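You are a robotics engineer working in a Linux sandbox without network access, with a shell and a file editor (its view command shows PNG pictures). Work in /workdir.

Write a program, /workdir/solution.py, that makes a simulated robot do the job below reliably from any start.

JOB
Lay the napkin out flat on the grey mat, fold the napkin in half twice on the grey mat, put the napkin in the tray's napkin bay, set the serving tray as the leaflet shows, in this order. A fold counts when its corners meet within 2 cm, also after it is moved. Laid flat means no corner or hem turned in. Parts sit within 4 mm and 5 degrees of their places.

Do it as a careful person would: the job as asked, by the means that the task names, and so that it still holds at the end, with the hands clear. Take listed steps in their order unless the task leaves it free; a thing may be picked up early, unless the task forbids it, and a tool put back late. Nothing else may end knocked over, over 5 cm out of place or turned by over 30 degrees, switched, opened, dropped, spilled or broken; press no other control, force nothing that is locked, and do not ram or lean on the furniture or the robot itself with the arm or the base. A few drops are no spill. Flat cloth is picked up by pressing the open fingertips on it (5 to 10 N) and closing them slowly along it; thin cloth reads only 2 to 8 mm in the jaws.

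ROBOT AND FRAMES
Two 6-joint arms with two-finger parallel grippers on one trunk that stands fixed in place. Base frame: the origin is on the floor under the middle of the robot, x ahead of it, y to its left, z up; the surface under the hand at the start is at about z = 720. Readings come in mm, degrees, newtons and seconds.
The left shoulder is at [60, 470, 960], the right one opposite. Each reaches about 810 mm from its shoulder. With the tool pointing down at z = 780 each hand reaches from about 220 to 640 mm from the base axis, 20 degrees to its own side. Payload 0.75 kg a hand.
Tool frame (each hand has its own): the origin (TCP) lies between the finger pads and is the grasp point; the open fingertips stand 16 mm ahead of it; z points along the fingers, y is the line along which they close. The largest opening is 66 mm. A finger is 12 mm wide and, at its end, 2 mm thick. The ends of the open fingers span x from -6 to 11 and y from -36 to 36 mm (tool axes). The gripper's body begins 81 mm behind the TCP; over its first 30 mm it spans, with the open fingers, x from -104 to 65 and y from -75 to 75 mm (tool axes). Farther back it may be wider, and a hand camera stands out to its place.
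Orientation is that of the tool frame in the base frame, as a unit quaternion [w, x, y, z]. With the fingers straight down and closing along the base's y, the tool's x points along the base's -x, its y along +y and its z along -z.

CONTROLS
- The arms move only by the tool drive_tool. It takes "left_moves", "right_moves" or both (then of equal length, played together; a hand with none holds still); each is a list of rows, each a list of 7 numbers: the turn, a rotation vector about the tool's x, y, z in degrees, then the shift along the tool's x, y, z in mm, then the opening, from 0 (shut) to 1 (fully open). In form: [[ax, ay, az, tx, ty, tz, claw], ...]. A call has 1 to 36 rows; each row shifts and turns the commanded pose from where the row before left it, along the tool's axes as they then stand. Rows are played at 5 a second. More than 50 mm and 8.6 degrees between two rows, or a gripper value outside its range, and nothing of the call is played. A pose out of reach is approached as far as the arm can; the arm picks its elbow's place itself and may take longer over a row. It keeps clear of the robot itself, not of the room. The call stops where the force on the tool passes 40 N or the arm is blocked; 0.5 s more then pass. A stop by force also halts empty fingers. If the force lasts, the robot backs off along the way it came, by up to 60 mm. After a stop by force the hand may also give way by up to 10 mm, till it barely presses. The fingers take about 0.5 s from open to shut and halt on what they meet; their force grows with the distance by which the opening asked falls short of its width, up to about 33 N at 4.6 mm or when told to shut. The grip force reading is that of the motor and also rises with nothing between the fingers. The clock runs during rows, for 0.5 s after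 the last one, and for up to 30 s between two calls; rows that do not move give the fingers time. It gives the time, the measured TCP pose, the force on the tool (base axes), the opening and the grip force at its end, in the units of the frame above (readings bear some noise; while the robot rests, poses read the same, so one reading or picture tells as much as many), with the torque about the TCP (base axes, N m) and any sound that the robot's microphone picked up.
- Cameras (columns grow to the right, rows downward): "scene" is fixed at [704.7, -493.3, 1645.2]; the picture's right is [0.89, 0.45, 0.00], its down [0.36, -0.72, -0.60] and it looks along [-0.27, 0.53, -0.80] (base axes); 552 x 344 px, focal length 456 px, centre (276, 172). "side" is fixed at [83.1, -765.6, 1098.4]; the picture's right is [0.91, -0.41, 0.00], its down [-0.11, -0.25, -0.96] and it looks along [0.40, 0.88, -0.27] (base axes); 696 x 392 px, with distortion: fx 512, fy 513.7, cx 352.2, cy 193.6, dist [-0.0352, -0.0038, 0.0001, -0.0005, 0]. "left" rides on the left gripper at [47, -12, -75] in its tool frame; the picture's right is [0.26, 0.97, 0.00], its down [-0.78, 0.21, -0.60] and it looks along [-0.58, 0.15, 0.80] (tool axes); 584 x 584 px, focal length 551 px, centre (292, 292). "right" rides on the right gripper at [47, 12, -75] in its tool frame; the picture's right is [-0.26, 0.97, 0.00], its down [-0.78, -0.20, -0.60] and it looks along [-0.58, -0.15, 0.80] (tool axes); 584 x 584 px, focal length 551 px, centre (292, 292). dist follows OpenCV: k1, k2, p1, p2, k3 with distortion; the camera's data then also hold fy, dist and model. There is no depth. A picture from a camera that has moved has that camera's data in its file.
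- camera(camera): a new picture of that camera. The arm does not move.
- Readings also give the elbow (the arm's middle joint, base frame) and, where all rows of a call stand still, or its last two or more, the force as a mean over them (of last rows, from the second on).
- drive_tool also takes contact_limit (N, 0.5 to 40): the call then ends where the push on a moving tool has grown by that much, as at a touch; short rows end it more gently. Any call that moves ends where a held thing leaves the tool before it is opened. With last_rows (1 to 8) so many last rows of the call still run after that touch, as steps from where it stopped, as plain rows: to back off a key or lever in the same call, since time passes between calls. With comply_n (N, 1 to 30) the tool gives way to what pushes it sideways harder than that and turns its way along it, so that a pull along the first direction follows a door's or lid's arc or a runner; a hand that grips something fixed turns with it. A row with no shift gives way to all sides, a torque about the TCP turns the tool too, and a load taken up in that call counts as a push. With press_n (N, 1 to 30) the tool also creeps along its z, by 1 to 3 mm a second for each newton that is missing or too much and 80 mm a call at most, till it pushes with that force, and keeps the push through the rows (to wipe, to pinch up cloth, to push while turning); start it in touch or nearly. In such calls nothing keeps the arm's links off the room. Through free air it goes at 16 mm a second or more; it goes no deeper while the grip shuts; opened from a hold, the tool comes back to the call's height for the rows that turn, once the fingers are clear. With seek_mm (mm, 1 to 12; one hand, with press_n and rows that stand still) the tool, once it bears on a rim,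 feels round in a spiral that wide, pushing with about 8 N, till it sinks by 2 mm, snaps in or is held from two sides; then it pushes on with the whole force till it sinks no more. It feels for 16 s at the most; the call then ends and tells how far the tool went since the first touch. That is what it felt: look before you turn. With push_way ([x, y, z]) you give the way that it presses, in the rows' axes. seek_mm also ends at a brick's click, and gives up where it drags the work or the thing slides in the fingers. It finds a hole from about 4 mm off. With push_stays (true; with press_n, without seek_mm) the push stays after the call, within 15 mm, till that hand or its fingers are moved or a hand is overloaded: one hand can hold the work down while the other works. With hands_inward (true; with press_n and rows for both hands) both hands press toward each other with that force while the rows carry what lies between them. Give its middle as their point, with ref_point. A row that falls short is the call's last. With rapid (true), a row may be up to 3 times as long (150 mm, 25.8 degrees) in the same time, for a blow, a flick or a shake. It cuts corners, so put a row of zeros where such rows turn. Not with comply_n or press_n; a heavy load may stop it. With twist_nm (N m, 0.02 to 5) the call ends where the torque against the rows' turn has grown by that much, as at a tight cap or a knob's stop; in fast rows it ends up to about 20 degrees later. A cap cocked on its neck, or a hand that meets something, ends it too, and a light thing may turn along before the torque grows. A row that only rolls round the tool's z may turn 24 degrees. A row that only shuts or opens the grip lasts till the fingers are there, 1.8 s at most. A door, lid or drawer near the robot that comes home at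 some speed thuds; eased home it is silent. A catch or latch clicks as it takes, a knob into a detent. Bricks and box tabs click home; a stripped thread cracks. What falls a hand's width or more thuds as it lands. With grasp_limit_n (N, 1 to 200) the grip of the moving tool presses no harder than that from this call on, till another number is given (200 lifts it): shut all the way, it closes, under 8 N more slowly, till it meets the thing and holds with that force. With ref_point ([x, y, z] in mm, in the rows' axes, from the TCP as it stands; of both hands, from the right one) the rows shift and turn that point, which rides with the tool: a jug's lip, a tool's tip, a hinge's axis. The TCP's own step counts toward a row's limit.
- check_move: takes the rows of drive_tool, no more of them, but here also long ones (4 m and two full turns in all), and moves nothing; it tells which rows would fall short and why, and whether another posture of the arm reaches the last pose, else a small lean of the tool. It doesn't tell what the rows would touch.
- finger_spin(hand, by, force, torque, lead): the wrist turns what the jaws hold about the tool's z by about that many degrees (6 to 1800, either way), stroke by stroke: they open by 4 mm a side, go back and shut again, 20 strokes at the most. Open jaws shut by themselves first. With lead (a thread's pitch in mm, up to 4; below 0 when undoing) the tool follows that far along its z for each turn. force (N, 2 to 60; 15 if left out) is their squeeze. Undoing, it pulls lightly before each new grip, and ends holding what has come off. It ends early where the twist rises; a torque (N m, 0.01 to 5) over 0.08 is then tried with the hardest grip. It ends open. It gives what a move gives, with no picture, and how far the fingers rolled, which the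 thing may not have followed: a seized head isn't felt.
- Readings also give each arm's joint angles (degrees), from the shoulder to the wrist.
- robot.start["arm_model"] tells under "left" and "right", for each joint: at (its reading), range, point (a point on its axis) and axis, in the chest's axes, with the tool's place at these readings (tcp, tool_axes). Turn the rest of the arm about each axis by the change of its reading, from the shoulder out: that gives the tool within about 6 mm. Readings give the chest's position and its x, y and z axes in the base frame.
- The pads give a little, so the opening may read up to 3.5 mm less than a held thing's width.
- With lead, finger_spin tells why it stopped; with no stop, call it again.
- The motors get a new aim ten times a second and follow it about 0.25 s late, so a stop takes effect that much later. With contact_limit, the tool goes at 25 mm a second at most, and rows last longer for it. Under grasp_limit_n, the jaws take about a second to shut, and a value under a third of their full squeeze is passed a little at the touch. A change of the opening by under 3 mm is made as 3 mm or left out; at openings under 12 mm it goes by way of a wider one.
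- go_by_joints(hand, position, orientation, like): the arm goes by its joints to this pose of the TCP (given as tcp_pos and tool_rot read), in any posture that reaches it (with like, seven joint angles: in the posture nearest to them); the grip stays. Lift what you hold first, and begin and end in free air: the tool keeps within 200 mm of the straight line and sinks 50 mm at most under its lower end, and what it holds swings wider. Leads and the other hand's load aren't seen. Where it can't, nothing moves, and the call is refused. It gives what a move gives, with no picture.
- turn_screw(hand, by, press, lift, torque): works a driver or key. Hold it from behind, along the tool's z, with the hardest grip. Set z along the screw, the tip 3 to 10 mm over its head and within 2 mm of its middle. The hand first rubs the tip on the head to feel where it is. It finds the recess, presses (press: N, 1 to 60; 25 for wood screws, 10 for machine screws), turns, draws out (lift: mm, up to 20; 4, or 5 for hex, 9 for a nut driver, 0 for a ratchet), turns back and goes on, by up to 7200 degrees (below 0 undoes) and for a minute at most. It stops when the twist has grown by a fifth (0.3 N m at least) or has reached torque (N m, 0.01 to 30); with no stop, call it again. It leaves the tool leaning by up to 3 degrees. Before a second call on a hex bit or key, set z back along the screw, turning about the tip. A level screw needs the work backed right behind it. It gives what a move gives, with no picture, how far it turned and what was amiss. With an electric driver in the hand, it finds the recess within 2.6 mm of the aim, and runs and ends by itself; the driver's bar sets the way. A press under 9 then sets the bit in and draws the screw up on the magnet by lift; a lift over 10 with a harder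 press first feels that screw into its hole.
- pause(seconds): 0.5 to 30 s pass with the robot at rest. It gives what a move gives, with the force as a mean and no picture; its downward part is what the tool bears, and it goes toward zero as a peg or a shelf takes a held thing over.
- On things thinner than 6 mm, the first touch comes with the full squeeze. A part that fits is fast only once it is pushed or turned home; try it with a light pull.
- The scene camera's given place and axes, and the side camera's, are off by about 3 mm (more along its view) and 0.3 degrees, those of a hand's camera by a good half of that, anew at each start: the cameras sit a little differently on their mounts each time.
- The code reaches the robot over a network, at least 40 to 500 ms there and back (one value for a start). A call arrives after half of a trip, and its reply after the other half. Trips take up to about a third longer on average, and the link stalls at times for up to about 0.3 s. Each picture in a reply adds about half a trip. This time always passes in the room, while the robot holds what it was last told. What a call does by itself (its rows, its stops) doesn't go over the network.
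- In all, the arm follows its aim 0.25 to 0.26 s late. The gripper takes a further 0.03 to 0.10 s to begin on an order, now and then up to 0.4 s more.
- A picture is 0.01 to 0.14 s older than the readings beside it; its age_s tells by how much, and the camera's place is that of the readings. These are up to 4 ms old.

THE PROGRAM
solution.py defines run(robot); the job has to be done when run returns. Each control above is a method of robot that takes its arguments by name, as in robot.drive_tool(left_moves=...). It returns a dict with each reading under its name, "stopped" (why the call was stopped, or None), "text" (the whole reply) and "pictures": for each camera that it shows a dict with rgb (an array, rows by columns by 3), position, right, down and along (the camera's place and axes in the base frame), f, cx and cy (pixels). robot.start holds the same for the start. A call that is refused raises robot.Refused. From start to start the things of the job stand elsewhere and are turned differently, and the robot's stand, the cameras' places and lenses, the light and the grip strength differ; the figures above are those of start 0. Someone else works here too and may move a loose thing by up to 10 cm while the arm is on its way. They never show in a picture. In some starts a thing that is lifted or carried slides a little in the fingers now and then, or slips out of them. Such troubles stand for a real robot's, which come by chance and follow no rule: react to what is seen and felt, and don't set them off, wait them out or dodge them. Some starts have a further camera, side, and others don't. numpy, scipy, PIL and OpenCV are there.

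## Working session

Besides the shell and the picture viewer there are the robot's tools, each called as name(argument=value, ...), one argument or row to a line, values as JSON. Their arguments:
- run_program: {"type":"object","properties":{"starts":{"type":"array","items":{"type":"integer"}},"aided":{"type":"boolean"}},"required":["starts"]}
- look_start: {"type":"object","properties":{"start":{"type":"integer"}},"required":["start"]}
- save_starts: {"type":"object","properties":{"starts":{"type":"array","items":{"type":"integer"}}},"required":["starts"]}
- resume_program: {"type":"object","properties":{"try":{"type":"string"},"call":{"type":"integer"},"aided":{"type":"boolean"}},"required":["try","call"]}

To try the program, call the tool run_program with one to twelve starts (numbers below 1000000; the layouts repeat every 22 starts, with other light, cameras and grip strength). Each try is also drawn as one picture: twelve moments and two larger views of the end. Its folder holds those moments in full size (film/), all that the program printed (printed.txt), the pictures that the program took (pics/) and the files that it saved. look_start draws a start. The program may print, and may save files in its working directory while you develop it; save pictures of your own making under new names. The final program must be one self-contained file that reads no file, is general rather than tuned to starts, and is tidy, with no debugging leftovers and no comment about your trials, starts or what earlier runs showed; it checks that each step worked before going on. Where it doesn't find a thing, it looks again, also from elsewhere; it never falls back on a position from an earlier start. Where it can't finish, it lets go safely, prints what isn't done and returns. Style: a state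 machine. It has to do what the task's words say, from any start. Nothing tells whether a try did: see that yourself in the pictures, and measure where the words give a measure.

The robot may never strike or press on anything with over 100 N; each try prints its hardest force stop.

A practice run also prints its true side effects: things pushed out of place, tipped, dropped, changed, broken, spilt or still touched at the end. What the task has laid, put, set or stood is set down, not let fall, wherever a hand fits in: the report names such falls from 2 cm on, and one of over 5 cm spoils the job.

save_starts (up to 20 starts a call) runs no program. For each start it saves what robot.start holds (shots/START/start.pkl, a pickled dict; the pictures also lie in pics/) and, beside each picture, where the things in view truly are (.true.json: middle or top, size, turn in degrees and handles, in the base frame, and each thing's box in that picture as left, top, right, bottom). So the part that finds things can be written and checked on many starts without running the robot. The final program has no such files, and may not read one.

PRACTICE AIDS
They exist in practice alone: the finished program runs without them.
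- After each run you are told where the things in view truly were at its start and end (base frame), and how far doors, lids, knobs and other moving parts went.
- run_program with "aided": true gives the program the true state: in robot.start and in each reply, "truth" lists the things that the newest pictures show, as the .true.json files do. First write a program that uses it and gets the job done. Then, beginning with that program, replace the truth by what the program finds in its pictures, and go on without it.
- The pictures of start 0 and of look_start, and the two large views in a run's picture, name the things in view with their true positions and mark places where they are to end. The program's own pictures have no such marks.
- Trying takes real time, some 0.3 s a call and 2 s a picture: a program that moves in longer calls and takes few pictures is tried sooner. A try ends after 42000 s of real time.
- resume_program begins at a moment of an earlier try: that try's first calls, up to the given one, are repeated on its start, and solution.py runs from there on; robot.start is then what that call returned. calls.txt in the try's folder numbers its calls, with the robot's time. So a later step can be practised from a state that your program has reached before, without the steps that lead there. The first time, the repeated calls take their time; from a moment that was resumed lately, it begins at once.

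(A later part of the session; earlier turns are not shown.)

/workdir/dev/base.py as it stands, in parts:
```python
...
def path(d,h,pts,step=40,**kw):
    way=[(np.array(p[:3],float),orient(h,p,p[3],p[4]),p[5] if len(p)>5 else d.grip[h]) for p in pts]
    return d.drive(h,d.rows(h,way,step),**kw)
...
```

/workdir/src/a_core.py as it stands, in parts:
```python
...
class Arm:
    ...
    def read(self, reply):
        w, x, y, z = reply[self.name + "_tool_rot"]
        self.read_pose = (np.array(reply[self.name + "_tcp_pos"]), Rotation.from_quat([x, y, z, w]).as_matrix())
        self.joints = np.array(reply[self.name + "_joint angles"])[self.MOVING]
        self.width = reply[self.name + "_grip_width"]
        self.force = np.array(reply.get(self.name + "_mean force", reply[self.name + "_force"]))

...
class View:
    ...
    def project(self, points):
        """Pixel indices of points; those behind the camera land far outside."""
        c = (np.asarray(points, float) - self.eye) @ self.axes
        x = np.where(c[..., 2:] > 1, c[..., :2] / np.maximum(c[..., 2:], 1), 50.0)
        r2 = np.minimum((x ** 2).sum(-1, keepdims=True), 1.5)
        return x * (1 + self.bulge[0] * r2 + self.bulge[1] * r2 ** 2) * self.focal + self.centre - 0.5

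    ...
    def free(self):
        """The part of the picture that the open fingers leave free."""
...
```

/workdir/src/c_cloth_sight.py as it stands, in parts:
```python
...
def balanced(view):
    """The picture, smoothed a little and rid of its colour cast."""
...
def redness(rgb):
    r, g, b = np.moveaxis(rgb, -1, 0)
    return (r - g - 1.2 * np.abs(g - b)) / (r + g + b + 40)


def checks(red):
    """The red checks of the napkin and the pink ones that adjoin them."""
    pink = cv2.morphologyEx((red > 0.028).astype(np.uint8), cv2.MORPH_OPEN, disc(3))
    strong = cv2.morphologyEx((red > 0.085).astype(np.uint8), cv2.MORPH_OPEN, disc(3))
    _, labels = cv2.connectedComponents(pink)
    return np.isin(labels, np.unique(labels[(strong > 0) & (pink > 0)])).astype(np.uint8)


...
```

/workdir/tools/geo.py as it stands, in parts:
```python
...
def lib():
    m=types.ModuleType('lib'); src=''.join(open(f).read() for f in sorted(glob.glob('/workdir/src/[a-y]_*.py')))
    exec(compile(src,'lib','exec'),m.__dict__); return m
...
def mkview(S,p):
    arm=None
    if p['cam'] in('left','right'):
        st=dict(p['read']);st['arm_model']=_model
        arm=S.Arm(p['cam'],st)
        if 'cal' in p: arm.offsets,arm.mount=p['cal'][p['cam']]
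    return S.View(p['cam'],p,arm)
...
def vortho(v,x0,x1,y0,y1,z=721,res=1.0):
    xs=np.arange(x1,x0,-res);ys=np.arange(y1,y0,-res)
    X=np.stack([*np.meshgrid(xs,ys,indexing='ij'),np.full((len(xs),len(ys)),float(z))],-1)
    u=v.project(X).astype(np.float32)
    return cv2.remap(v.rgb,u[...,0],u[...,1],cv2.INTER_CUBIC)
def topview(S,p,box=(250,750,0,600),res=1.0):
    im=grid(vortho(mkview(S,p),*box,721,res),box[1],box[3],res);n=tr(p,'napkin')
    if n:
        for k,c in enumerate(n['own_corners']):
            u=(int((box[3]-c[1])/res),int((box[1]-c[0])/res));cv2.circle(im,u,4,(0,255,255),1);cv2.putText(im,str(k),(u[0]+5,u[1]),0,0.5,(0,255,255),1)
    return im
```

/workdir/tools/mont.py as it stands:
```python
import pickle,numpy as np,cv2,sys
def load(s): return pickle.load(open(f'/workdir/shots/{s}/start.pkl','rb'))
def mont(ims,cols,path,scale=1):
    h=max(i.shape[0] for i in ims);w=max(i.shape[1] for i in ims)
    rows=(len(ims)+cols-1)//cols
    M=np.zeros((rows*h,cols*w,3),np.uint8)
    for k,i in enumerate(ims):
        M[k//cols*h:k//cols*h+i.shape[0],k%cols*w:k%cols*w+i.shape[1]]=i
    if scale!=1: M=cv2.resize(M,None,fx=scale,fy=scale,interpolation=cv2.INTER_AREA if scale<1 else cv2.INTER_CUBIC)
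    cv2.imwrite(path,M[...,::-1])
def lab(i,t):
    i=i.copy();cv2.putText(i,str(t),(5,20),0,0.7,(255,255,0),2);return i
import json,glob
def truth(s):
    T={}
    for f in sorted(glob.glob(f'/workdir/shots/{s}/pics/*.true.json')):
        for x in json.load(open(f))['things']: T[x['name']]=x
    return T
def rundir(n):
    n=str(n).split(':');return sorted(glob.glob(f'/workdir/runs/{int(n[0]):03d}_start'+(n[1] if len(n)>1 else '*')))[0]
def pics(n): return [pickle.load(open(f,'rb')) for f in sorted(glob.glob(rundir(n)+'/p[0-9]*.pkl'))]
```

run_program(
  starts=[0,1,2,3,4,5,6,7,8,9,10],
  aided=true,
)

```text
start 0: the program ran to its end; ended at 39 s after 25 calls; force stops 0; side effects: none; picture: runs/101_start0/film.png
truly, at the start (base frame, mm): napkin middle [333.0, 119.0, 747.0], its own corners [[267.0, 235.0, 727.0], [263.0, 62.0, 727.0], [325.0, 111.0, 797.0], [442.0, 194.0, 727.0]], 21% lying open; grey mat top [468.0, 520.0, 720.0], turned -90.0 degrees; serving tray middle [363.0, 120.0, 730.0], turned -102.0 degrees; oil cruet middle [547.0, -129.0, 767.0], turned -163.0 degrees; yellow stopper middle [545.0, -200.0, 733.0], turned -137.0 degrees; salt pot middle [290.0, -90.0, 743.0], turned 93.0 degrees; blue lid middle [442.0, -228.0, 732.0], turned -61.0 degrees; oregano pot middle [417.0, -126.0, 743.0], turned -5.0 degrees; green lid middle [299.0, -188.0, 732.0], turned -81.0 degrees; pepper pot middle [219.0, -120.0, 743.0], turned 157.0 degrees; black lid middle [228.0, -198.0, 732.0], turned -110.0 degrees; caper jar middle [393.0, -375.0, 753.0], turned -90.0 degrees; olive oil tin middle [262.0, -375.0, 740.0], turned 0.0 degrees; sea salt box middle [483.0, -370.0, 740.0], turned -86.0 degrees; tray leaflet middle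 [732.0, -8.0, 853.0], turned -90.0 degrees
truly, at the end (base frame, mm): napkin middle [333.0, 119.0, 747.0], its own corners [[267.0, 235.0, 727.0], [263.0, 62.0, 727.0], [325.0, 111.0, 797.0], [442.0, 194.0, 727.0]], 21% lying open; grey mat top [468.0, 520.0, 720.0], turned -90.0 degrees; serving tray middle [363.0, 120.0, 730.0], turned -102.0 degrees; oil cruet middle [547.0, -129.0, 767.0], turned -163.0 degrees; yellow stopper middle [545.0, -200.0, 733.0], turned -137.0 degrees; salt pot middle [290.0, -90.0, 743.0], turned 93.0 degrees; blue lid middle [442.0, -228.0, 732.0], turned -61.0 degrees; oregano pot middle [417.0, -126.0, 743.0], turned -5.0 degrees; green lid middle [299.0, -188.0, 732.0], turned -81.0 degrees; pepper pot middle [219.0, -120.0, 743.0], turned 157.0 degrees; black lid middle [228.0, -198.0, 732.0], turned -110.0 degrees; caper jar middle [393.0, -375.0, 753.0], turned -90.0 degrees; sea salt box middle [483.0, -370.0, 740.0], turned -86.0 degrees; olive oil tin middle [262.0, -375.0, 740.0], turned 0.0 degrees; shipping label middle [543.0, -495.0, 795.0], turned -90.0 degrees; brown carton left top flap middle [400.0, -540.0, 728.0], turned to 0.0 degrees (shut 90.0, open 0.0)
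truly, parts that move: brown carton left bottom flap turns from 90 (shut) to 0 (open) degrees: 0 at the start, 0 to 0 on the way, 0 at the end; brown carton left wall turns from 90 (shut) to 0 (open) degrees: 2 at the start, 2 to 2 on the way, 2 at the end; brown carton left top flap turns from 90 (shut) to 0 (open) degrees: 0 at the start, 0 to 0 on the way, 0 at the end
(np.float64(0.18707509840260694), [592, 884]) 9.130363941192627
[0.5, -0.38, 0.27, 0.16, -0.66, -0.59] [-0.01, -0.08, -0.04, -0.65, 0.66, -3.68]
[0.47, -0.02, -0.22, -2.83, 2.13, 2.01] [0.16, -0.01, -0.0, -0.21, 0.65, 0.63]

start 1: the program ran to its end; ended at 44 s after 25 calls; force stops 0; side effects: none; picture: runs/101_start1/film.png
truly, at the start (base frame, mm): napkin middle [408.0, -7.0, 747.0], its own corners [[329.0, 100.0, 727.0], [344.0, -72.0, 727.0], [401.0, -16.0, 797.0], [508.0, 79.0, 727.0]], 21% lying open; grey mat top [518.0, 370.0, 720.0], turned -90.0 degrees; serving tray middle [437.0, -3.0, 730.0], turned -96.0 degrees; oil cruet middle [522.0, -203.0, 767.0], turned -63.0 degrees; yellow stopper middle [449.0, -365.0, 733.0], turned 148.0 degrees; salt pot middle [429.0, -223.0, 743.0], turned -86.0 degrees; blue lid middle [502.0, -304.0, 732.0], turned -116.0 degrees; oregano pot middle [615.0, -254.0, 743.0], turned 167.0 degrees; green lid middle [365.0, -326.0, 732.0], turned -75.0 degrees; pepper pot middle [268.0, -273.0, 743.0], turned -67.0 degrees; black lid middle [283.0, -357.0, 732.0], turned -69.0 degrees; caper jar middle [443.0, -525.0, 753.0], turned -90.0 degrees
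truly, at the end (base frame, mm): napkin middle [408.0, -7.0, 747.0], its own corners [[329.0, 100.0, 727.0], [344.0, -72.0, 727.0], [401.0, -16.0, 797.0], [508.0, 79.0, 727.0]], 21% lying open; grey mat top [518.0, 370.0, 720.0], turned -90.0 degrees; tray's napkin bay top [398.0, 1.0, 726.0], turned -96.0 degrees; serving tray middle [437.0, -3.0, 730.0], turned -96.0 degrees; oil cruet middle [522.0, -203.0, 767.0], turned -63.0 degrees; yellow stopper middle [449.0, -365.0, 733.0], turned 148.0 degrees; salt pot middle [429.0, -223.0, 743.0], turned -86.0 degrees; blue lid middle [502.0, -304.0, 732.0], turned -116.0 degrees; oregano pot middle [615.0, -254.0, 743.0], turned 167.0 degrees; green lid middle [365.0, -326.0, 732.0], turned -75.0 degrees; pepper pot middle [268.0, -273.0, 743.0], turned -67.0 degrees; black lid middle [283.0, -357.0, 732.0], turned -69.0 degrees; caper jar middle [443.0, -525.0, 753.0], turned -90.0 degrees; olive oil tin middle [312.0, -525.0, 740.0], turned 0.0 degrees; sea salt box middle [533.0, -520.0, 740.0], turned -86.0 degrees; shipping label middle [593.0, -645.0, 795.0], turned -90.0 degrees
truly, parts that move: brown carton left bottom flap turns from 90 (shut) to 0 (open) degrees: 0 at the start, 0 to 0 on the way, 0 at the end; brown carton left wall turns from 90 (shut) to 0 (open) degrees: 2 at the start, 2 to 2 on the way, 2 at the end
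(np.float64(0.16456420054875667), [627, 693]) 9.379077672958374
[0.67, -0.11, 0.44, -2.21, 0.22, -0.5] [-0.11, -0.01, 0.01, -1.72, -0.03, -2.48]
[-0.84, 0.05, -0.37, 2.56, 1.58, -1.9] [-0.08, 0.02, 0.01, -0.16, 1.19, -0.28]

start 2: the program ran to its end; ended at 34 s after 25 calls; force stops 0; side effects: none; picture: runs/101_start2/film.png
truly, at the start (base frame, mm): napkin middle [377.0, 9.0, 747.0], its own corners [[279.0, 99.0, 727.0], [327.0, -67.0, 727.0], [372.0, -1.0, 797.0], [459.0, 113.0, 727.0]], 21% lying open; grey mat top [518.0, 370.0, 720.0], turned -90.0 degrees; tray's napkin bay top [365.0, 15.0, 726.0], turned -85.0 degrees; serving tray middle [405.0, 19.0, 730.0], turned -85.0 degrees; oil cruet middle [614.0, -340.0, 767.0], turned 10.0 degrees; yellow stopper middle [484.0, -372.0, 733.0], turned -84.0 degrees; salt pot middle [437.0, -308.0, 743.0], turned -108.0 degrees; blue lid middle [602.0, -227.0, 732.0], turned 139.0 degrees; oregano pot middle [411.0, -233.0, 743.0], turned -101.0 degrees; green lid middle [367.0, -326.0, 732.0], turned -93.0 degrees; pepper pot middle [277.0, -239.0, 743.0], turned -108.0 degrees; black lid middle [281.0, -336.0, 732.0], turned 110.0 degrees; caper jar middle [443.0, -525.0, 753.0], turned -90.0 degrees; olive oil tin middle [312.0, -525.0, 740.0], turned 0.0 degrees; sea salt box middle [533.0, -520.0, 740.0], turned -86.0 degrees
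truly, at the end (base frame, mm): napkin middle [377.0, 9.0, 747.0], its own corners [[279.0, 99.0, 727.0], [327.0, -67.0, 727.0], [372.0, -1.0, 797.0], [459.0, 113.0, 727.0]], 21% lying open; grey mat top [518.0, 370.0, 720.0], turned -90.0 degrees; tray's napkin bay top [365.0, 15.0, 726.0], turned -85.0 degrees; serving tray middle [405.0, 19.0, 730.0], turned -85.0 degrees; oil cruet middle [614.0, -340.0, 767.0], turned 10.0 degrees; yellow stopper middle [484.0, -372.0, 733.0], turned -84.0 degrees; salt pot middle [437.0, -308.0, 743.0], turned -108.0 degrees; blue lid middle [602.0, -227.0, 732.0], turned 139.0 degrees; oregano pot middle [411.0, -233.0, 743.0], turned -101.0 degrees; green lid middle [367.0, -326.0, 732.0], turned -93.0 degrees; pepper pot middle [277.0, -239.0, 743.0], turned -108.0 degrees; black lid middle [281.0, -336.0, 732.0], turned 110.0 degrees; caper jar middle [443.0, -525.0, 753.0], turned -90.0 degrees; olive oil tin middle [312.0, -525.0, 740.0], turned 0.0 degrees; sea salt box middle [533.0, -520.0, 740.0], turned -86.0 degrees; shipping label middle [593.0, -645.0, 795.0], turned -90.0 degrees
truly, parts that move: brown carton left bottom flap turns from 90 (shut) to 0 (open) degrees: 0 at the start, 0 to 0 on the way, 0 at the end
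(np.float64(0.2010566945658839), [781, 943]) 10.894097566604614
[-1.12, -0.0, -0.1, 0.94, 1.11, -2.39] [-0.19, -0.14, -0.08, 0.53, 0.45, -2.7]
[-0.57, 0.22, -0.81, 3.42, -0.9, -1.47] [-0.08, 0.07, 0.04, -0.19, 0.49, -4.08]

start 3: the program ran to its end; ended at 39 s after 25 calls; force stops 0; side effects: none; picture: runs/101_start3/film.png
truly, at the start (base frame, mm): napkin middle [459.0, -83.0, 747.0], its own corners [[380.0, 24.0, 727.0], [396.0, -148.0, 727.0], [452.0, -93.0, 797.0], [559.0, 3.0, 727.0]], 21% lying open; grey mat top [568.0, 320.0, 720.0], turned -90.0 degrees; tray's napkin bay top [449.0, -75.0, 726.0], turned -96.0 degrees; serving tray middle [489.0, -79.0, 730.0], turned -96.0 degrees; oil cruet middle [654.0, -321.0, 767.0], turned 137.0 degrees; yellow stopper middle [579.0, -370.0, 733.0], turned 22.0 degrees; salt pot middle [600.0, -454.0, 743.0], turned -26.0 degrees; blue lid middle [311.0, -444.0, 732.0], turned -86.0 degrees; oregano pot middle [478.0, -413.0, 743.0], turned -38.0 degrees; green lid middle [394.0, -305.0, 732.0], turned 136.0 degrees; pepper pot middle [315.0, -332.0, 743.0], turned -85.0 degrees; black lid middle [547.0, -304.0, 732.0], turned 19.0 degrees; olive oil tin middle [362.0, -575.0, 740.0], turned 0.0 degrees; caper jar middle [493.0, -575.0, 753.0], turned -90.0 degrees; sea salt box middle [583.0, -570.0, 740.0], turned -86.0 degrees
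truly, at the end (base frame, mm): napkin middle [459.0, -83.0, 747.0], its own corners [[380.0, 24.0, 727.0], [396.0, -148.0, 727.0], [452.0, -93.0, 797.0], [559.0, 3.0, 727.0]], 21% lying open; grey mat top [568.0, 320.0, 720.0], turned -90.0 degrees; tray's napkin bay top [449.0, -75.0, 726.0], turned -96.0 degrees; serving tray middle [489.0, -79.0, 730.0], turned -96.0 degrees; oil cruet middle [654.0, -321.0, 767.0], turned 137.0 degrees; yellow stopper middle [579.0, -370.0, 733.0], turned 22.0 degrees; salt pot middle [600.0, -454.0, 743.0], turned -26.0 degrees; blue lid middle [311.0, -444.0, 732.0], turned -86.0 degrees; oregano pot middle [478.0, -413.0, 743.0], turned -38.0 degrees; green lid middle [394.0, -305.0, 732.0], turned 136.0 degrees; pepper pot middle [315.0, -332.0, 743.0], turned -85.0 degrees; black lid middle [547.0, -304.0, 732.0], turned 19.0 degrees; olive oil tin middle [362.0, -575.0, 740.0], turned 0.0 degrees; caper jar middle [493.0, -575.0, 753.0], turned -90.0 degrees; sea salt box middle [583.0, -570.0, 740.0], turned -86.0 degrees; brown carton left wall middle [418.0, -740.0, 728.0], turned to 2.0 degrees (shut 90.0, open 0.0)
truly, parts that move: brown carton left wall turns from 90 (shut) to 0 (open) degrees: 2 at the start, 2 to 2 on the way, 2 at the end
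(np.float64(0.2325563981737422), [406, 691]) 10.491148471832275
[-0.16, -0.32, 0.66, 0.4, -0.18, -0.31] [0.1, -0.21, -0.06, -0.98, -1.5, -0.88]
[0.01, 0.0, 0.0, 0.05, 0.71, -4.12] [0.21, 0.01, 0.0, -0.17, -0.38, 2.36]

start 4: the program ran to its end; ended at 41 s after 25 calls; force stops 0; side effects: none; picture: runs/101_start4/film.png
truly, at the start (base frame, mm): napkin middle [427.0, -72.0, 747.0], its own corners [[335.0, 25.0, 727.0], [371.0, -144.0, 727.0], [421.0, -82.0, 797.0], [515.0, 26.0, 727.0]], 21% lying open; grey mat top [568.0, 320.0, 720.0], turned -90.0 degrees; tray's napkin bay top [416.0, -65.0, 726.0], turned -89.0 degrees; serving tray middle [456.0, -64.0, 730.0], turned -89.0 degrees; oil cruet middle [547.0, -326.0, 767.0], turned 22.0 degrees; yellow stopper middle [668.0, -422.0, 733.0], turned 81.0 degrees; salt pot middle [651.0, -262.0, 743.0], turned -116.0 degrees; blue lid middle [530.0, -399.0, 732.0], turned -116.0 degrees; oregano pot middle [452.0, -319.0, 743.0], turned -77.0 degrees; green lid middle [449.0, -405.0, 732.0], turned 171.0 degrees; pepper pot middle [307.0, -300.0, 743.0], turned -66.0 degrees; black lid middle [336.0, -386.0, 732.0], turned 149.0 degrees; olive oil tin middle [362.0, -575.0, 740.0], turned 0.0 degrees; caper jar middle [493.0, -575.0, 753.0], turned -90.0 degrees
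truly, at the end (base frame, mm): napkin middle [427.0, -72.0, 747.0], its own corners [[335.0, 25.0, 727.0], [371.0, -144.0, 727.0], [421.0, -82.0, 797.0], [515.0, 26.0, 727.0]], 21% lying open; grey mat top [568.0, 320.0, 720.0], turned -90.0 degrees; tray's napkin bay top [416.0, -65.0, 726.0], turned -89.0 degrees; serving tray middle [456.0, -64.0, 730.0], turned -89.0 degrees; oil cruet middle [547.0, -326.0, 767.0], turned 22.0 degrees; yellow stopper middle [668.0, -422.0, 733.0], turned 81.0 degrees; salt pot middle [651.0, -262.0, 743.0], turned -116.0 degrees; blue lid middle [530.0, -399.0, 732.0], turned -116.0 degrees; oregano pot middle [452.0, -319.0, 743.0], turned -77.0 degrees; green lid middle [449.0, -405.0, 732.0], turned 171.0 degrees; pepper pot middle [307.0, -300.0, 743.0], turned -66.0 degrees; black lid middle [336.0, -386.0, 732.0], turned 149.0 degrees; olive oil tin middle [362.0, -575.0, 740.0], turned 0.0 degrees; caper jar middle [493.0, -575.0, 753.0], turned -90.0 degrees; sea salt box middle [583.0, -570.0, 740.0], turned -86.0 degrees; brown carton left wall middle [418.0, -740.0, 728.0], turned to 2.0 degrees (shut 90.0, open 0.0)
truly, parts that move: brown carton left wall turns from 90 (shut) to 0 (open) degrees: 2 at the start, 2 to 2 on the way, 2 at the end
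(np.float64(0.18847311384769105), [506, 659]) 9.165809154510498
[-0.19, -0.06, -0.19, 1.09, -0.77, 2.83] [0.14, -0.14, -0.07, -0.81, 0.91, 4.55]
[-0.71, -0.03, -0.19, 1.4, 0.22, 0.58] [-0.12, -0.1, -0.06, 0.16, 1.6, 0.44]

start 5: the program ran to its end; ended at 34 s after 25 calls; force stops 0; side effects: none; picture: runs/101_start5/film.png
truly, at the start (base frame, mm): napkin middle [413.0, 162.0, 747.0], its own corners [[318.0, 256.0, 727.0], [360.0, 88.0, 727.0], [408.0, 152.0, 797.0], [498.0, 263.0, 727.0]], 21% lying open; grey mat top [568.0, 520.0, 720.0], turned -90.0 degrees; tray's napkin bay top [402.0, 168.0, 726.0], turned -87.0 degrees; serving tray middle [442.0, 171.0, 730.0], turned -87.0 degrees; oil cruet middle [634.0, -120.0, 767.0], turned 153.0 degrees; yellow stopper middle [432.0, -130.0, 733.0], turned -69.0 degrees; salt pot middle [583.0, -38.0, 743.0], turned 175.0 degrees; blue lid middle [636.0, -201.0, 732.0], turned 127.0 degrees; oregano pot middle [492.0, -119.0, 743.0], turned -176.0 degrees; green lid middle [548.0, -208.0, 732.0], turned 102.0 degrees; pepper pot middle [337.0, -48.0, 743.0], turned -107.0 degrees; black lid middle [348.0, -145.0, 732.0], turned -71.0 degrees; olive oil tin middle [362.0, -375.0, 740.0], turned 0.0 degrees; caper jar middle [493.0, -375.0, 753.0], turned -90.0 degrees
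truly, at the end (base frame, mm): napkin middle [413.0, 162.0, 747.0], its own corners [[318.0, 256.0, 727.0], [360.0, 88.0, 727.0], [408.0, 152.0, 797.0], [498.0, 263.0, 727.0]], 21% lying open; grey mat top [568.0, 520.0, 720.0], turned -90.0 degrees; serving tray middle [442.0, 171.0, 730.0], turned -87.0 degrees; oil cruet middle [634.0, -120.0, 767.0], turned 153.0 degrees; yellow stopper middle [432.0, -130.0, 733.0], turned -69.0 degrees; salt pot middle [583.0, -38.0, 743.0], turned 175.0 degrees; blue lid middle [636.0, -201.0, 732.0], turned 127.0 degrees; oregano pot middle [492.0, -119.0, 743.0], turned -176.0 degrees; green lid middle [548.0, -208.0, 732.0], turned 102.0 degrees; pepper pot middle [337.0, -48.0, 743.0], turned -107.0 degrees; black lid middle [348.0, -145.0, 732.0], turned -71.0 degrees; olive oil tin middle [362.0, -375.0, 740.0], turned 0.0 degrees; caper jar middle [493.0, -375.0, 753.0], turned -90.0 degrees; sea salt box middle [583.0, -370.0, 740.0], turned -86.0 degrees; brown carton left wall middle [418.0, -540.0, 728.0], turned to 2.0 degrees (shut 90.0, open 0.0); brown carton left bottom flap middle [335.0, -540.0, 728.0], turned to 0.0 degrees (shut 90.0, open 0.0)
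truly, parts that move: brown carton left bottom flap turns from 90 (shut) to 0 (open) degrees: 0 at the start, 0 to 0 on the way, 0 at the end; brown carton left wall turns from 90 (shut) to 0 (open) degrees: 2 at the start, 2 to 2 on the way, 2 at the end; brown carton left top flap turns from 90 (shut) to 0 (open) degrees: 0 at the start, 0 to 0 on the way, 0 at the end; brown carton front bottom flap turns from 90 (shut) to 0 (open) degrees: 0 at the start, 0 to 0 on the way, 0 at the end
(np.float64(0.18070413196900212), [645, 782]) 8.122740507125854
[-0.84, 0.37, -0.3, 2.43, 2.81, -1.98] [-0.03, -0.01, 0.01, -1.54, 0.57, -1.74]
[0.29, 0.23, -0.03, -1.13, 2.35, 3.52] [0.02, 0.06, 0.06, -0.06, 1.71, -1.36]

start 6: the program ran to its end; ended at 39 s after 25 calls; force stops 0; side effects: none; picture: runs/101_start6/film.png
truly, at the start (base frame, mm): napkin middle [356.0, -28.0, 747.0], its own corners [[263.0, 68.0, 727.0], [301.0, -100.0, 727.0], [350.0, -38.0, 797.0], [444.0, 70.0, 727.0]], 21% lying open; grey mat top [518.0, 370.0, 720.0], turned -90.0 degrees; tray's napkin bay top [345.0, -21.0, 726.0], turned -89.0 degrees; serving tray middle [385.0, -20.0, 730.0], turned -89.0 degrees; oil cruet middle [603.0, -199.0, 767.0], turned 83.0 degrees; yellow stopper middle [549.0, -279.0, 733.0], turned 86.0 degrees; salt pot middle [442.0, -247.0, 743.0], turned -38.0 degrees; blue lid middle [480.0, -364.0, 732.0], turned -91.0 degrees; oregano pot middle [357.0, -249.0, 743.0], turned -5.0 degrees; green lid middle [341.0, -349.0, 732.0], turned -11.0 degrees; pepper pot middle [275.0, -221.0, 743.0], turned 3.0 degrees; black lid middle [250.0, -316.0, 732.0], turned 95.0 degrees; caper jar middle [443.0, -525.0, 753.0], turned -90.0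 degrees; olive oil tin middle [312.0, -525.0, 740.0], turned 0.0 degrees; sea salt box middle [533.0, -520.0, 740.0], turned -86.0 degrees; shipping label middle [593.0, -645.0, 795.0], turned -90.0 degrees
truly, at the end (base frame, mm): napkin middle [356.0, -28.0, 747.0], its own corners [[263.0, 68.0, 727.0], [301.0, -100.0, 727.0], [350.0, -38.0, 797.0], [444.0, 70.0, 727.0]], 21% lying open; grey mat top [518.0, 370.0, 720.0], turned -90.0 degrees; tray's napkin bay top [345.0, -21.0, 726.0], turned -89.0 degrees; serving tray middle [385.0, -20.0, 730.0], turned -89.0 degrees; oil cruet middle [603.0, -199.0, 767.0], turned 83.0 degrees; yellow stopper middle [549.0, -279.0, 733.0], turned 86.0 degrees; salt pot middle [442.0, -247.0, 743.0], turned -38.0 degrees; blue lid middle [480.0, -364.0, 732.0], turned -91.0 degrees; oregano pot middle [357.0, -249.0, 743.0], turned -5.0 degrees; green lid middle [341.0, -349.0, 732.0], turned -11.0 degrees; pepper pot middle [275.0, -221.0, 743.0], turned 3.0 degrees; black lid middle [250.0, -316.0, 732.0], turned 95.0 degrees; caper jar middle [443.0, -525.0, 753.0], turned -90.0 degrees; olive oil tin middle [312.0, -525.0, 740.0], turned 0.0 degrees; sea salt box middle [533.0, -520.0, 740.0], turned -86.0 degrees; shipping label middle [593.0, -645.0, 795.0], turned -90.0 degrees
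truly, parts that move: brown carton left wall turns from 90 (shut) to 0 (open) degrees: 2 at the start, 2 to 2 on the way, 2 at the end
(np.float64(0.15173715991225054), [615, 746]) 9.909989833831787
[-0.37, -0.05, -0.45, 1.2, -2.54, -3.88] [0.03, -0.02, -0.02, 0.73, -0.81, -1.72]
[-1.2, -0.14, -0.44, 2.83, -1.93, 2.95] [0.02, -0.03, -0.0, -1.01, 0.0, -4.7]

start 7: the program ran to its end; ended at 37 s after 25 calls; force stops 0; side effects: none; picture: runs/101_start7/film.png
truly, at the start (base frame, mm): napkin middle [382.0, -4.0, 747.0], its own corners [[304.0, 105.0, 727.0], [318.0, -67.0, 727.0], [375.0, -13.0, 797.0], [483.0, 82.0, 727.0]], 21% lying open; grey mat top [518.0, 370.0, 720.0], turned -90.0 degrees; serving tray middle [412.0, 0.0, 730.0], turned -97.0 degrees; oil cruet middle [510.0, -237.0, 767.0], turned 150.0 degrees; yellow stopper middle [414.0, -237.0, 733.0], turned -15.0 degrees; salt pot middle [576.0, -349.0, 743.0], turned -47.0 degrees; blue lid middle [480.0, -361.0, 732.0], turned 2.0 degrees; oregano pot middle [345.0, -241.0, 743.0], turned -97.0 degrees; green lid middle [401.0, -319.0, 732.0], turned 65.0 degrees; pepper pot middle [251.0, -245.0, 743.0], turned 34.0 degrees; black lid middle [302.0, -325.0, 732.0], turned 48.0 degrees
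truly, at the end (base frame, mm): napkin middle [382.0, -4.0, 747.0], its own corners [[304.0, 105.0, 727.0], [318.0, -67.0, 727.0], [375.0, -13.0, 797.0], [483.0, 82.0, 727.0]], 21% lying open; grey mat top [518.0, 370.0, 720.0], turned -90.0 degrees; tray's napkin bay top [372.0, 5.0, 726.0], turned -97.0 degrees; serving tray middle [412.0, 0.0, 730.0], turned -97.0 degrees; oil cruet middle [510.0, -237.0, 767.0], turned 150.0 degrees; yellow stopper middle [414.0, -237.0, 733.0], turned -15.0 degrees; salt pot middle [576.0, -349.0, 743.0], turned -47.0 degrees; blue lid middle [480.0, -361.0, 732.0], turned 2.0 degrees; oregano pot middle [345.0, -241.0, 743.0], turned -97.0 degrees; green lid middle [401.0, -319.0, 732.0], turned 65.0 degrees; pepper pot middle [251.0, -245.0, 743.0], turned 34.0 degrees; black lid middle [302.0, -325.0, 732.0], turned 48.0 degrees; caper jar middle [443.0, -525.0, 753.0], turned -90.0 degrees; olive oil tin middle [312.0, -525.0, 740.0], turned 0.0 degrees; sea salt box middle [533.0, -520.0, 740.0], turned -86.0 degrees; shipping label middle [593.0, -645.0, 795.0], turned -90.0 degrees
(np.float64(0.18664240652578745), [414, 484]) 8.449391841888428
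[0.79, 0.23, -0.12, -0.19, -2.6, 2.42] [0.07, -0.25, -0.09, -0.96, 2.05, 2.06]
[0.19, -0.1, 0.3, -2.11, -0.24, 3.52] [-0.21, -0.07, -0.02, -1.6, 0.09, -3.5]

start 8: the program ran to its end; ended at 37 s after 25 calls; force stops 0; side effects: none; picture: runs/101_start8/film.png
truly, at the start (base frame, mm): napkin middle [412.0, 164.0, 747.0], its own corners [[314.0, 253.0, 727.0], [363.0, 88.0, 727.0], [407.0, 153.0, 797.0], [493.0, 268.0, 727.0]], 21% lying open; grey mat top [518.0, 570.0, 720.0], turned -90.0 degrees; tray's napkin bay top [401.0, 170.0, 726.0], turned -85.0 degrees; serving tray middle [441.0, 173.0, 730.0], turned -85.0 degrees; oil cruet middle [500.0, -188.0, 767.0], turned -46.0 degrees; yellow stopper middle [632.0, -152.0, 733.0], turned -135.0 degrees; salt pot middle [408.0, -65.0, 743.0], turned 65.0 degrees; blue lid middle [351.0, -159.0, 732.0], turned -94.0 degrees; oregano pot middle [621.0, -63.0, 743.0], turned 3.0 degrees; green lid middle [309.0, -61.0, 732.0], turned -52.0 degrees; pepper pot middle [534.0, -86.0, 743.0], turned 80.0 degrees; black lid middle [277.0, -147.0, 732.0], turned -53.0 degrees; caper jar middle [443.0, -325.0, 753.0], turned -90.0 degrees; olive oil tin middle [312.0, -325.0, 740.0], turned 0.0 degrees; sea salt box middle [533.0, -320.0, 740.0], turned -86.0 degrees
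truly, at the end (base frame, mm): napkin middle [412.0, 164.0, 747.0], its own corners [[314.0, 253.0, 727.0], [363.0, 88.0, 727.0], [407.0, 153.0, 797.0], [493.0, 268.0, 727.0]], 21% lying open; grey mat top [518.0, 570.0, 720.0], turned -90.0 degrees; tray's napkin bay top [401.0, 170.0, 726.0], turned -85.0 degrees; serving tray middle [441.0, 173.0, 730.0], turned -85.0 degrees; oil cruet middle [500.0, -188.0, 767.0], turned -46.0 degrees; yellow stopper middle [632.0, -152.0, 733.0], turned -135.0 degrees; salt pot middle [408.0, -65.0, 743.0], turned 65.0 degrees; blue lid middle [351.0, -159.0, 732.0], turned -94.0 degrees; oregano pot middle [621.0, -63.0, 743.0], turned 3.0 degrees; green lid middle [309.0, -61.0, 732.0], turned -52.0 degrees; pepper pot middle [534.0, -86.0, 743.0], turned 80.0 degrees; black lid middle [277.0, -147.0, 732.0], turned -53.0 degrees; caper jar middle [443.0, -325.0, 753.0], turned -90.0 degrees; olive oil tin middle [312.0, -325.0, 740.0], turned 0.0 degrees; sea salt box middle [533.0, -320.0, 740.0], turned -86.0 degrees; brown carton left wall middle [368.0, -490.0, 728.0], turned to 2.0 degrees (shut 90.0, open 0.0)
truly, parts that move: brown carton left bottom flap turns from 90 (shut) to 0 (open) degrees: 0 at the start, 0 to 0 on the way, 0 at the end; brown carton left wall turns from 90 (shut) to 0 (open) degrees: 2 at the start, 2 to 2 on the way, 2 at the end
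(np.float64(0.16671540236912355), [532, 867]) 8.703803777694702
[0.45, 0.03, -0.06, -1.15, 1.42, 1.39] [0.04, 0.06, 0.04, -0.76, -0.19, -0.49]
[0.68, 0.05, 0.04, -2.13, 1.26, -0.24] [0.05, 0.01, 0.02, -0.84, -0.57, 0.11]

start 9: the program ran to its end; ended at 41 s after 25 calls; force stops 0; side effects: none; picture: runs/101_start9/film.png
truly, at the start (base frame, mm): napkin middle [452.0, 27.0, 747.0], its own corners [[361.0, 125.0, 727.0], [395.0, -45.0, 727.0], [446.0, 17.0, 797.0], [541.0, 124.0, 727.0]], 21% lying open; grey mat top [568.0, 420.0, 720.0], turned -90.0 degrees; serving tray middle [480.0, 34.0, 730.0], turned -90.0 degrees; oil cruet middle [582.0, -164.0, 767.0], turned -160.0 degrees; yellow stopper middle [621.0, -247.0, 733.0], turned -64.0 degrees; salt pot middle [481.0, -214.0, 743.0], turned -95.0 degrees; blue lid middle [553.0, -298.0, 732.0], turned -81.0 degrees; oregano pot middle [391.0, -186.0, 743.0], turned -90.0 degrees; green lid middle [440.0, -292.0, 732.0], turned 14.0 degrees; pepper pot middle [313.0, -213.0, 743.0], turned -96.0 degrees; black lid middle [339.0, -299.0, 732.0], turned -102.0 degrees; olive oil tin middle [362.0, -475.0, 740.0], turned 0.0 degrees
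truly, at the end (base frame, mm): napkin middle [452.0, 27.0, 747.0], its own corners [[361.0, 125.0, 727.0], [395.0, -45.0, 727.0], [446.0, 17.0, 797.0], [541.0, 124.0, 727.0]], 21% lying open; grey mat top [568.0, 420.0, 720.0], turned -90.0 degrees; tray's napkin bay top [440.0, 34.0, 726.0], turned -90.0 degrees; serving tray middle [480.0, 34.0, 730.0], turned -90.0 degrees; oil cruet middle [582.0, -164.0, 767.0], turned -160.0 degrees; yellow stopper middle [621.0, -247.0, 733.0], turned -64.0 degrees; salt pot middle [481.0, -214.0, 743.0], turned -95.0 degrees; blue lid middle [553.0, -298.0, 732.0], turned -81.0 degrees; oregano pot middle [391.0, -186.0, 743.0], turned -90.0 degrees; green lid middle [440.0, -292.0, 732.0], turned 14.0 degrees; pepper pot middle [313.0, -213.0, 743.0], turned -96.0 degrees; black lid middle [339.0, -299.0, 732.0], turned -102.0 degrees; olive oil tin middle [362.0, -475.0, 740.0], turned 0.0 degrees; caper jar middle [493.0, -475.0, 753.0], turned -90.0 degrees; sea salt box middle [583.0, -470.0, 740.0], turned -86.0 degrees; brown carton left wall middle [418.0, -640.0, 728.0], turned to 2.0 degrees (shut 90.0, open 0.0)
truly, parts that move: brown carton left bottom flap turns from 90 (shut) to 0 (open) degrees: 0 at the start, 0 to 0 on the way, 0 at the end; brown carton left wall turns from 90 (shut) to 0 (open) degrees: 2 at the start, 2 to 2 on the way, 2 at the end; brown carton left top flap turns from 90 (shut) to 0 (open) degrees: 0 at the start, 0 to 0 on the way, 0 at the end
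(np.float64(0.20762987944407219), [645, 918]) 11.877030849456787
[-0.18, 0.34, 0.17, 0.19, -0.86, -1.78] [-0.1, 0.02, 0.03, -1.19, -0.41, -1.95]
[0.98, 0.56, -0.22, -2.36, -0.82, 2.36] [0.08, 0.01, 0.01, -0.25, 1.7, 0.55]

start 10: the program ran to its end; ended at 37 s after 25 calls; force stops 0; side effects: none; picture: runs/101_start10/film.png
truly, at the start (base frame, mm): napkin middle [393.0, 200.0, 747.0], its own corners [[318.0, 310.0, 727.0], [327.0, 138.0, 727.0], [386.0, 191.0, 797.0], [496.0, 282.0, 727.0]], 21% lying open; grey mat top [518.0, 570.0, 720.0], turned -90.0 degrees; tray's napkin bay top [384.0, 209.0, 726.0], turned -98.0 degrees; serving tray middle [423.0, 203.0, 730.0], turned -98.0 degrees; oil cruet middle [350.0, -143.0, 767.0], turned 151.0 degrees; yellow stopper middle [411.0, -47.0, 733.0], turned -2.0 degrees; salt pot middle [269.0, -73.0, 743.0], turned 100.0 degrees; blue lid middle [573.0, -166.0, 732.0], turned -26.0 degrees; oregano pot middle [427.0, -177.0, 743.0], turned 14.0 degrees; green lid middle [478.0, -9.0, 732.0], turned 55.0 degrees; pepper pot middle [255.0, -151.0, 743.0], turned -120.0 degrees; black lid middle [566.0, -64.0, 732.0], turned -8.0 degrees; brown carton back wall middle [368.0, -665.0, 731.0], turned to 178.0 degrees (shut 90.0, open 0.0); brown carton back top flap middle [454.0, -665.0, 731.0], turned to 0.0 degrees (shut 90.0, open 0.0); brown carton right wall middle [368.0, -700.0, 724.0], turned to 2.0 degrees (shut 90.0, open 0.0); brown carton back bottom flap middle [281.0, -665.0, 731.0], turned to 0.0 degrees (shut 90.0, open 0.0)
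truly, at the end (base frame, mm): napkin middle [393.0, 200.0, 747.0], its own corners [[318.0, 310.0, 727.0], [327.0, 138.0, 727.0], [386.0, 191.0, 797.0], [496.0, 282.0, 727.0]], 21% lying open; grey mat top [518.0, 570.0, 720.0], turned -90.0 degrees; serving tray middle [423.0, 203.0, 730.0], turned -98.0 degrees; oil cruet middle [350.0, -143.0, 767.0], turned 151.0 degrees; yellow stopper middle [411.0, -47.0, 733.0], turned -2.0 degrees; salt pot middle [269.0, -73.0, 743.0], turned 100.0 degrees; blue lid middle [573.0, -166.0, 732.0], turned -26.0 degrees; oregano pot middle [427.0, -177.0, 743.0], turned 14.0 degrees; green lid middle [478.0, -9.0, 732.0], turned 55.0 degrees; pepper pot middle [255.0, -151.0, 743.0], turned -120.0 degrees; black lid middle [566.0, -64.0, 732.0], turned -8.0 degrees; caper jar middle [443.0, -325.0, 753.0], turned -90.0 degrees; olive oil tin middle [312.0, -325.0, 740.0], turned 0.0 degrees; sea salt box middle [533.0, -320.0, 740.0], turned -86.0 degrees; brown carton left wall middle [368.0, -490.0, 728.0], turned to 2.0 degrees (shut 90.0, open 0.0); brown carton left top flap middle [450.0, -490.0, 728.0], turned to 0.0 degrees (shut 90.0, open 0.0)
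truly, parts that move: brown carton back wall turns from 90 (shut) to 0 (open) degrees: 178 at the start, 178 to 178 on the way, 178 at the end; brown carton back top flap turns from 90 (shut) to 0 (open) degrees: 0 at the start, 0 to 0 on the way, 0 at the end; brown carton right wall turns from 90 (shut) to 0 (open) degrees: 2 at the start, 2 to 2 on the way, 2 at the end; brown carton back bottom flap turns from 90 (shut) to 0 (open) degrees: 0 at the start, 0 to 0 on the way, 0 at the end; brown carton left bottom flap turns from 90 (shut) to 0 (open) degrees: 0 at the start, 0 to 0 on the way, 0 at the end; brown carton left wall turns from 90 (shut) to 0 (open) degrees: 2 at the start, 2 to 2 on the way, 2 at the end; brown carton front bottom flap turns from 90 (shut) to 0 (open) degrees: 0 at the start, 0 to 0 on the way, 0 at the end; brown carton left top flap turns from 90 (shut) to 0 (open) degrees: 0 at the start, 0 to 0 on the way, 0 at the end
(np.float64(0.18146929178874446), [718, 769]) 10.09257984161377
[-0.19, 0.32, -0.36, 0.42, 0.37, -1.79] [-0.08, -0.04, -0.0, -1.08, 0.28, -0.22]
[-0.97, -0.06, 0.32, 2.71, -0.43, -1.2] [-0.11, 0.11, 0.08, -1.29, 0.5, -3.63]
```

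```bash
cd /workdir && cat >> tools/geo.py <<'E'
import re
def survey(S,s,run=101):
    P=pics(f'{run}:{s}'); txt=open(rundir(f'{run}:{s}')+'/printed.txt').read(); L=[l for l in txt.splitlines() if l.startswith('[')]
    cal={n:[np.array(json.loads(x)) for x in re.findall(r'\[.*?\]',l)] for n,l in zip(('left','right'),L)}
    T={}
    for p in P:
        p['cal']=cal
        for t in p['truth']: T[t['name']]=t
    return [mkview(S,p) for p in P if p['cam']!='scene'],T
E
python3 - <<'E'
import sys;sys.path.insert(0,'tools')
from geo import *
import warnings;warnings.simplefilter('ignore')
S=lib();ims=[]
for s in (0,1,3,5,7,10):
    V,T=survey(S,s);xs=np.arange(900,150,-2.);ys=np.arange(900,-520,-2.)
    X=np.stack([*np.meshgrid(xs,ys,indexing='ij'),np.full((len(xs),len(ys)),730.)],-1); A=[]
    for v in V:
        u=v.project(X).astype(np.float32); im=S.balanced(v); im[v.free()==0]=np.nan
        A.append(cv2.remap(im,u[...,0],u[...,1],cv2.INTER_LINEAR,borderValue=(np.nan,)*3))
    ims.append(np.nan_to_num(np.nanmedian(A,0)).clip(0,255).astype(np.uint8))
mont(ims,2,'view/m.png')
E
```

```text
(no output)
```

View /workdir/view/m.png

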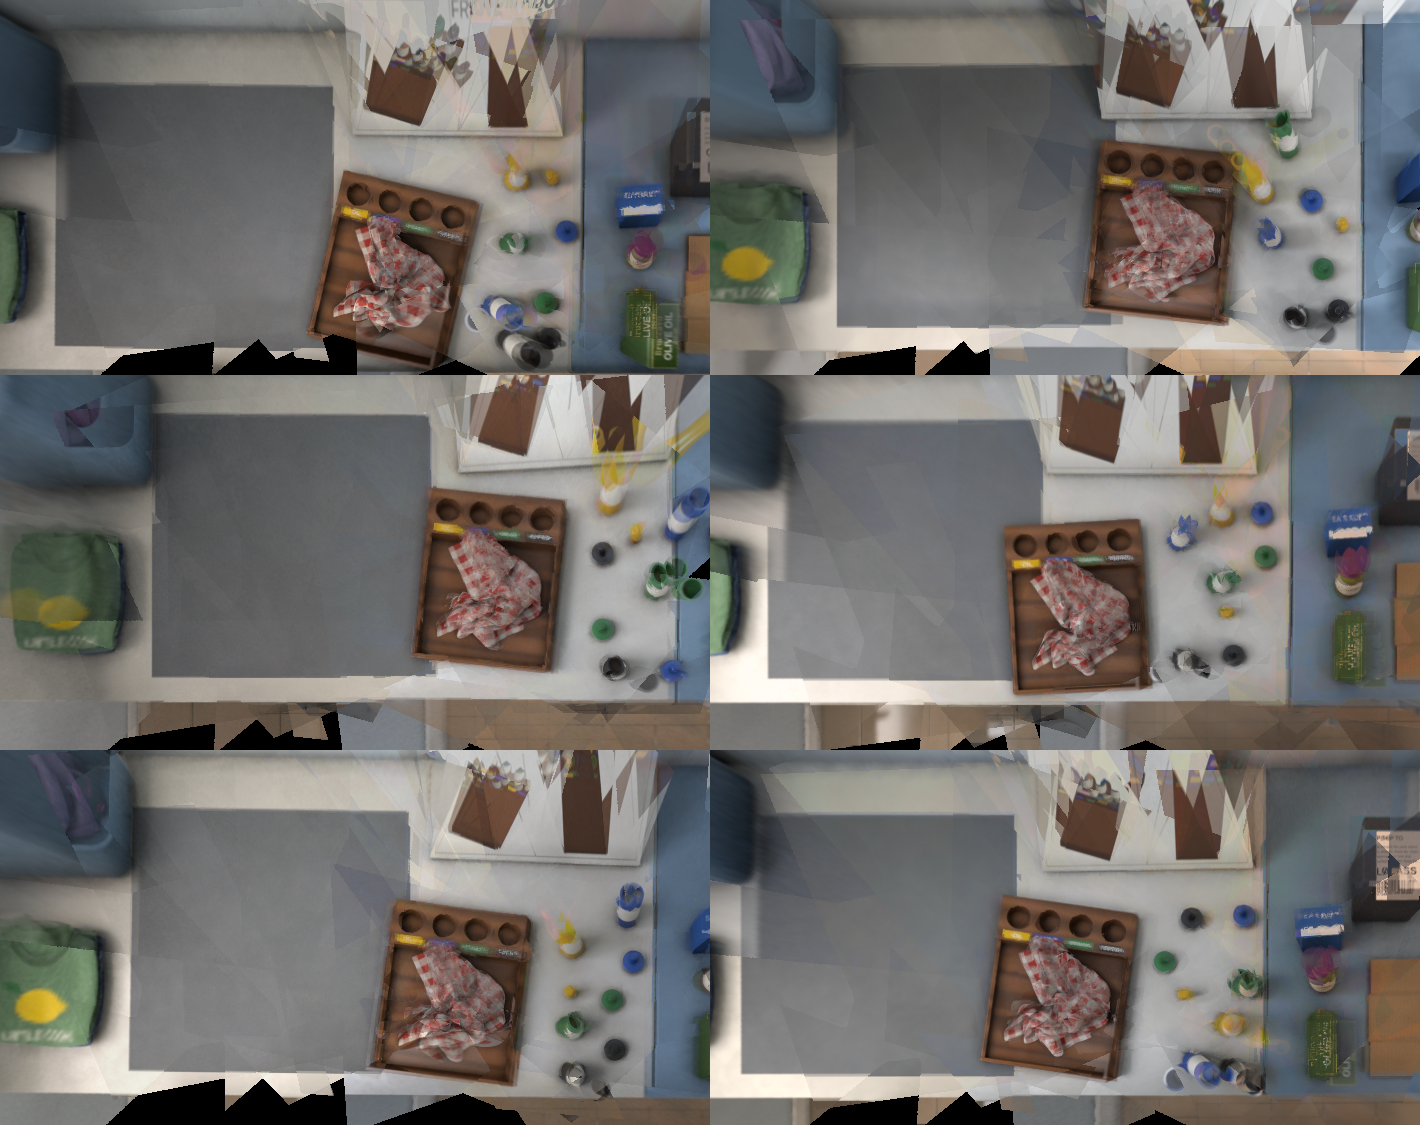

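```bash
cd /workdir && python3 - <<'E'
import sys;sys.path.insert(0,'tools')
from geo import *
S=lib()
p=[p for p in pics('098') if p['tag']=='flat'][-1]; v=mkview(S,p)
im=topview(S,p,(240,690,350,800),0.7)
red=S.redness(S.balanced(v)); v.rgb=np.dstack([S.checks(red)*255,np.clip(red*1500,0,255),np.zeros_like(red)]).astype(np.uint8)
mont([im,vortho(v,240,690,350,800,721,0.7)],2,'view/m.png')
E
```

```text
(no output)
```

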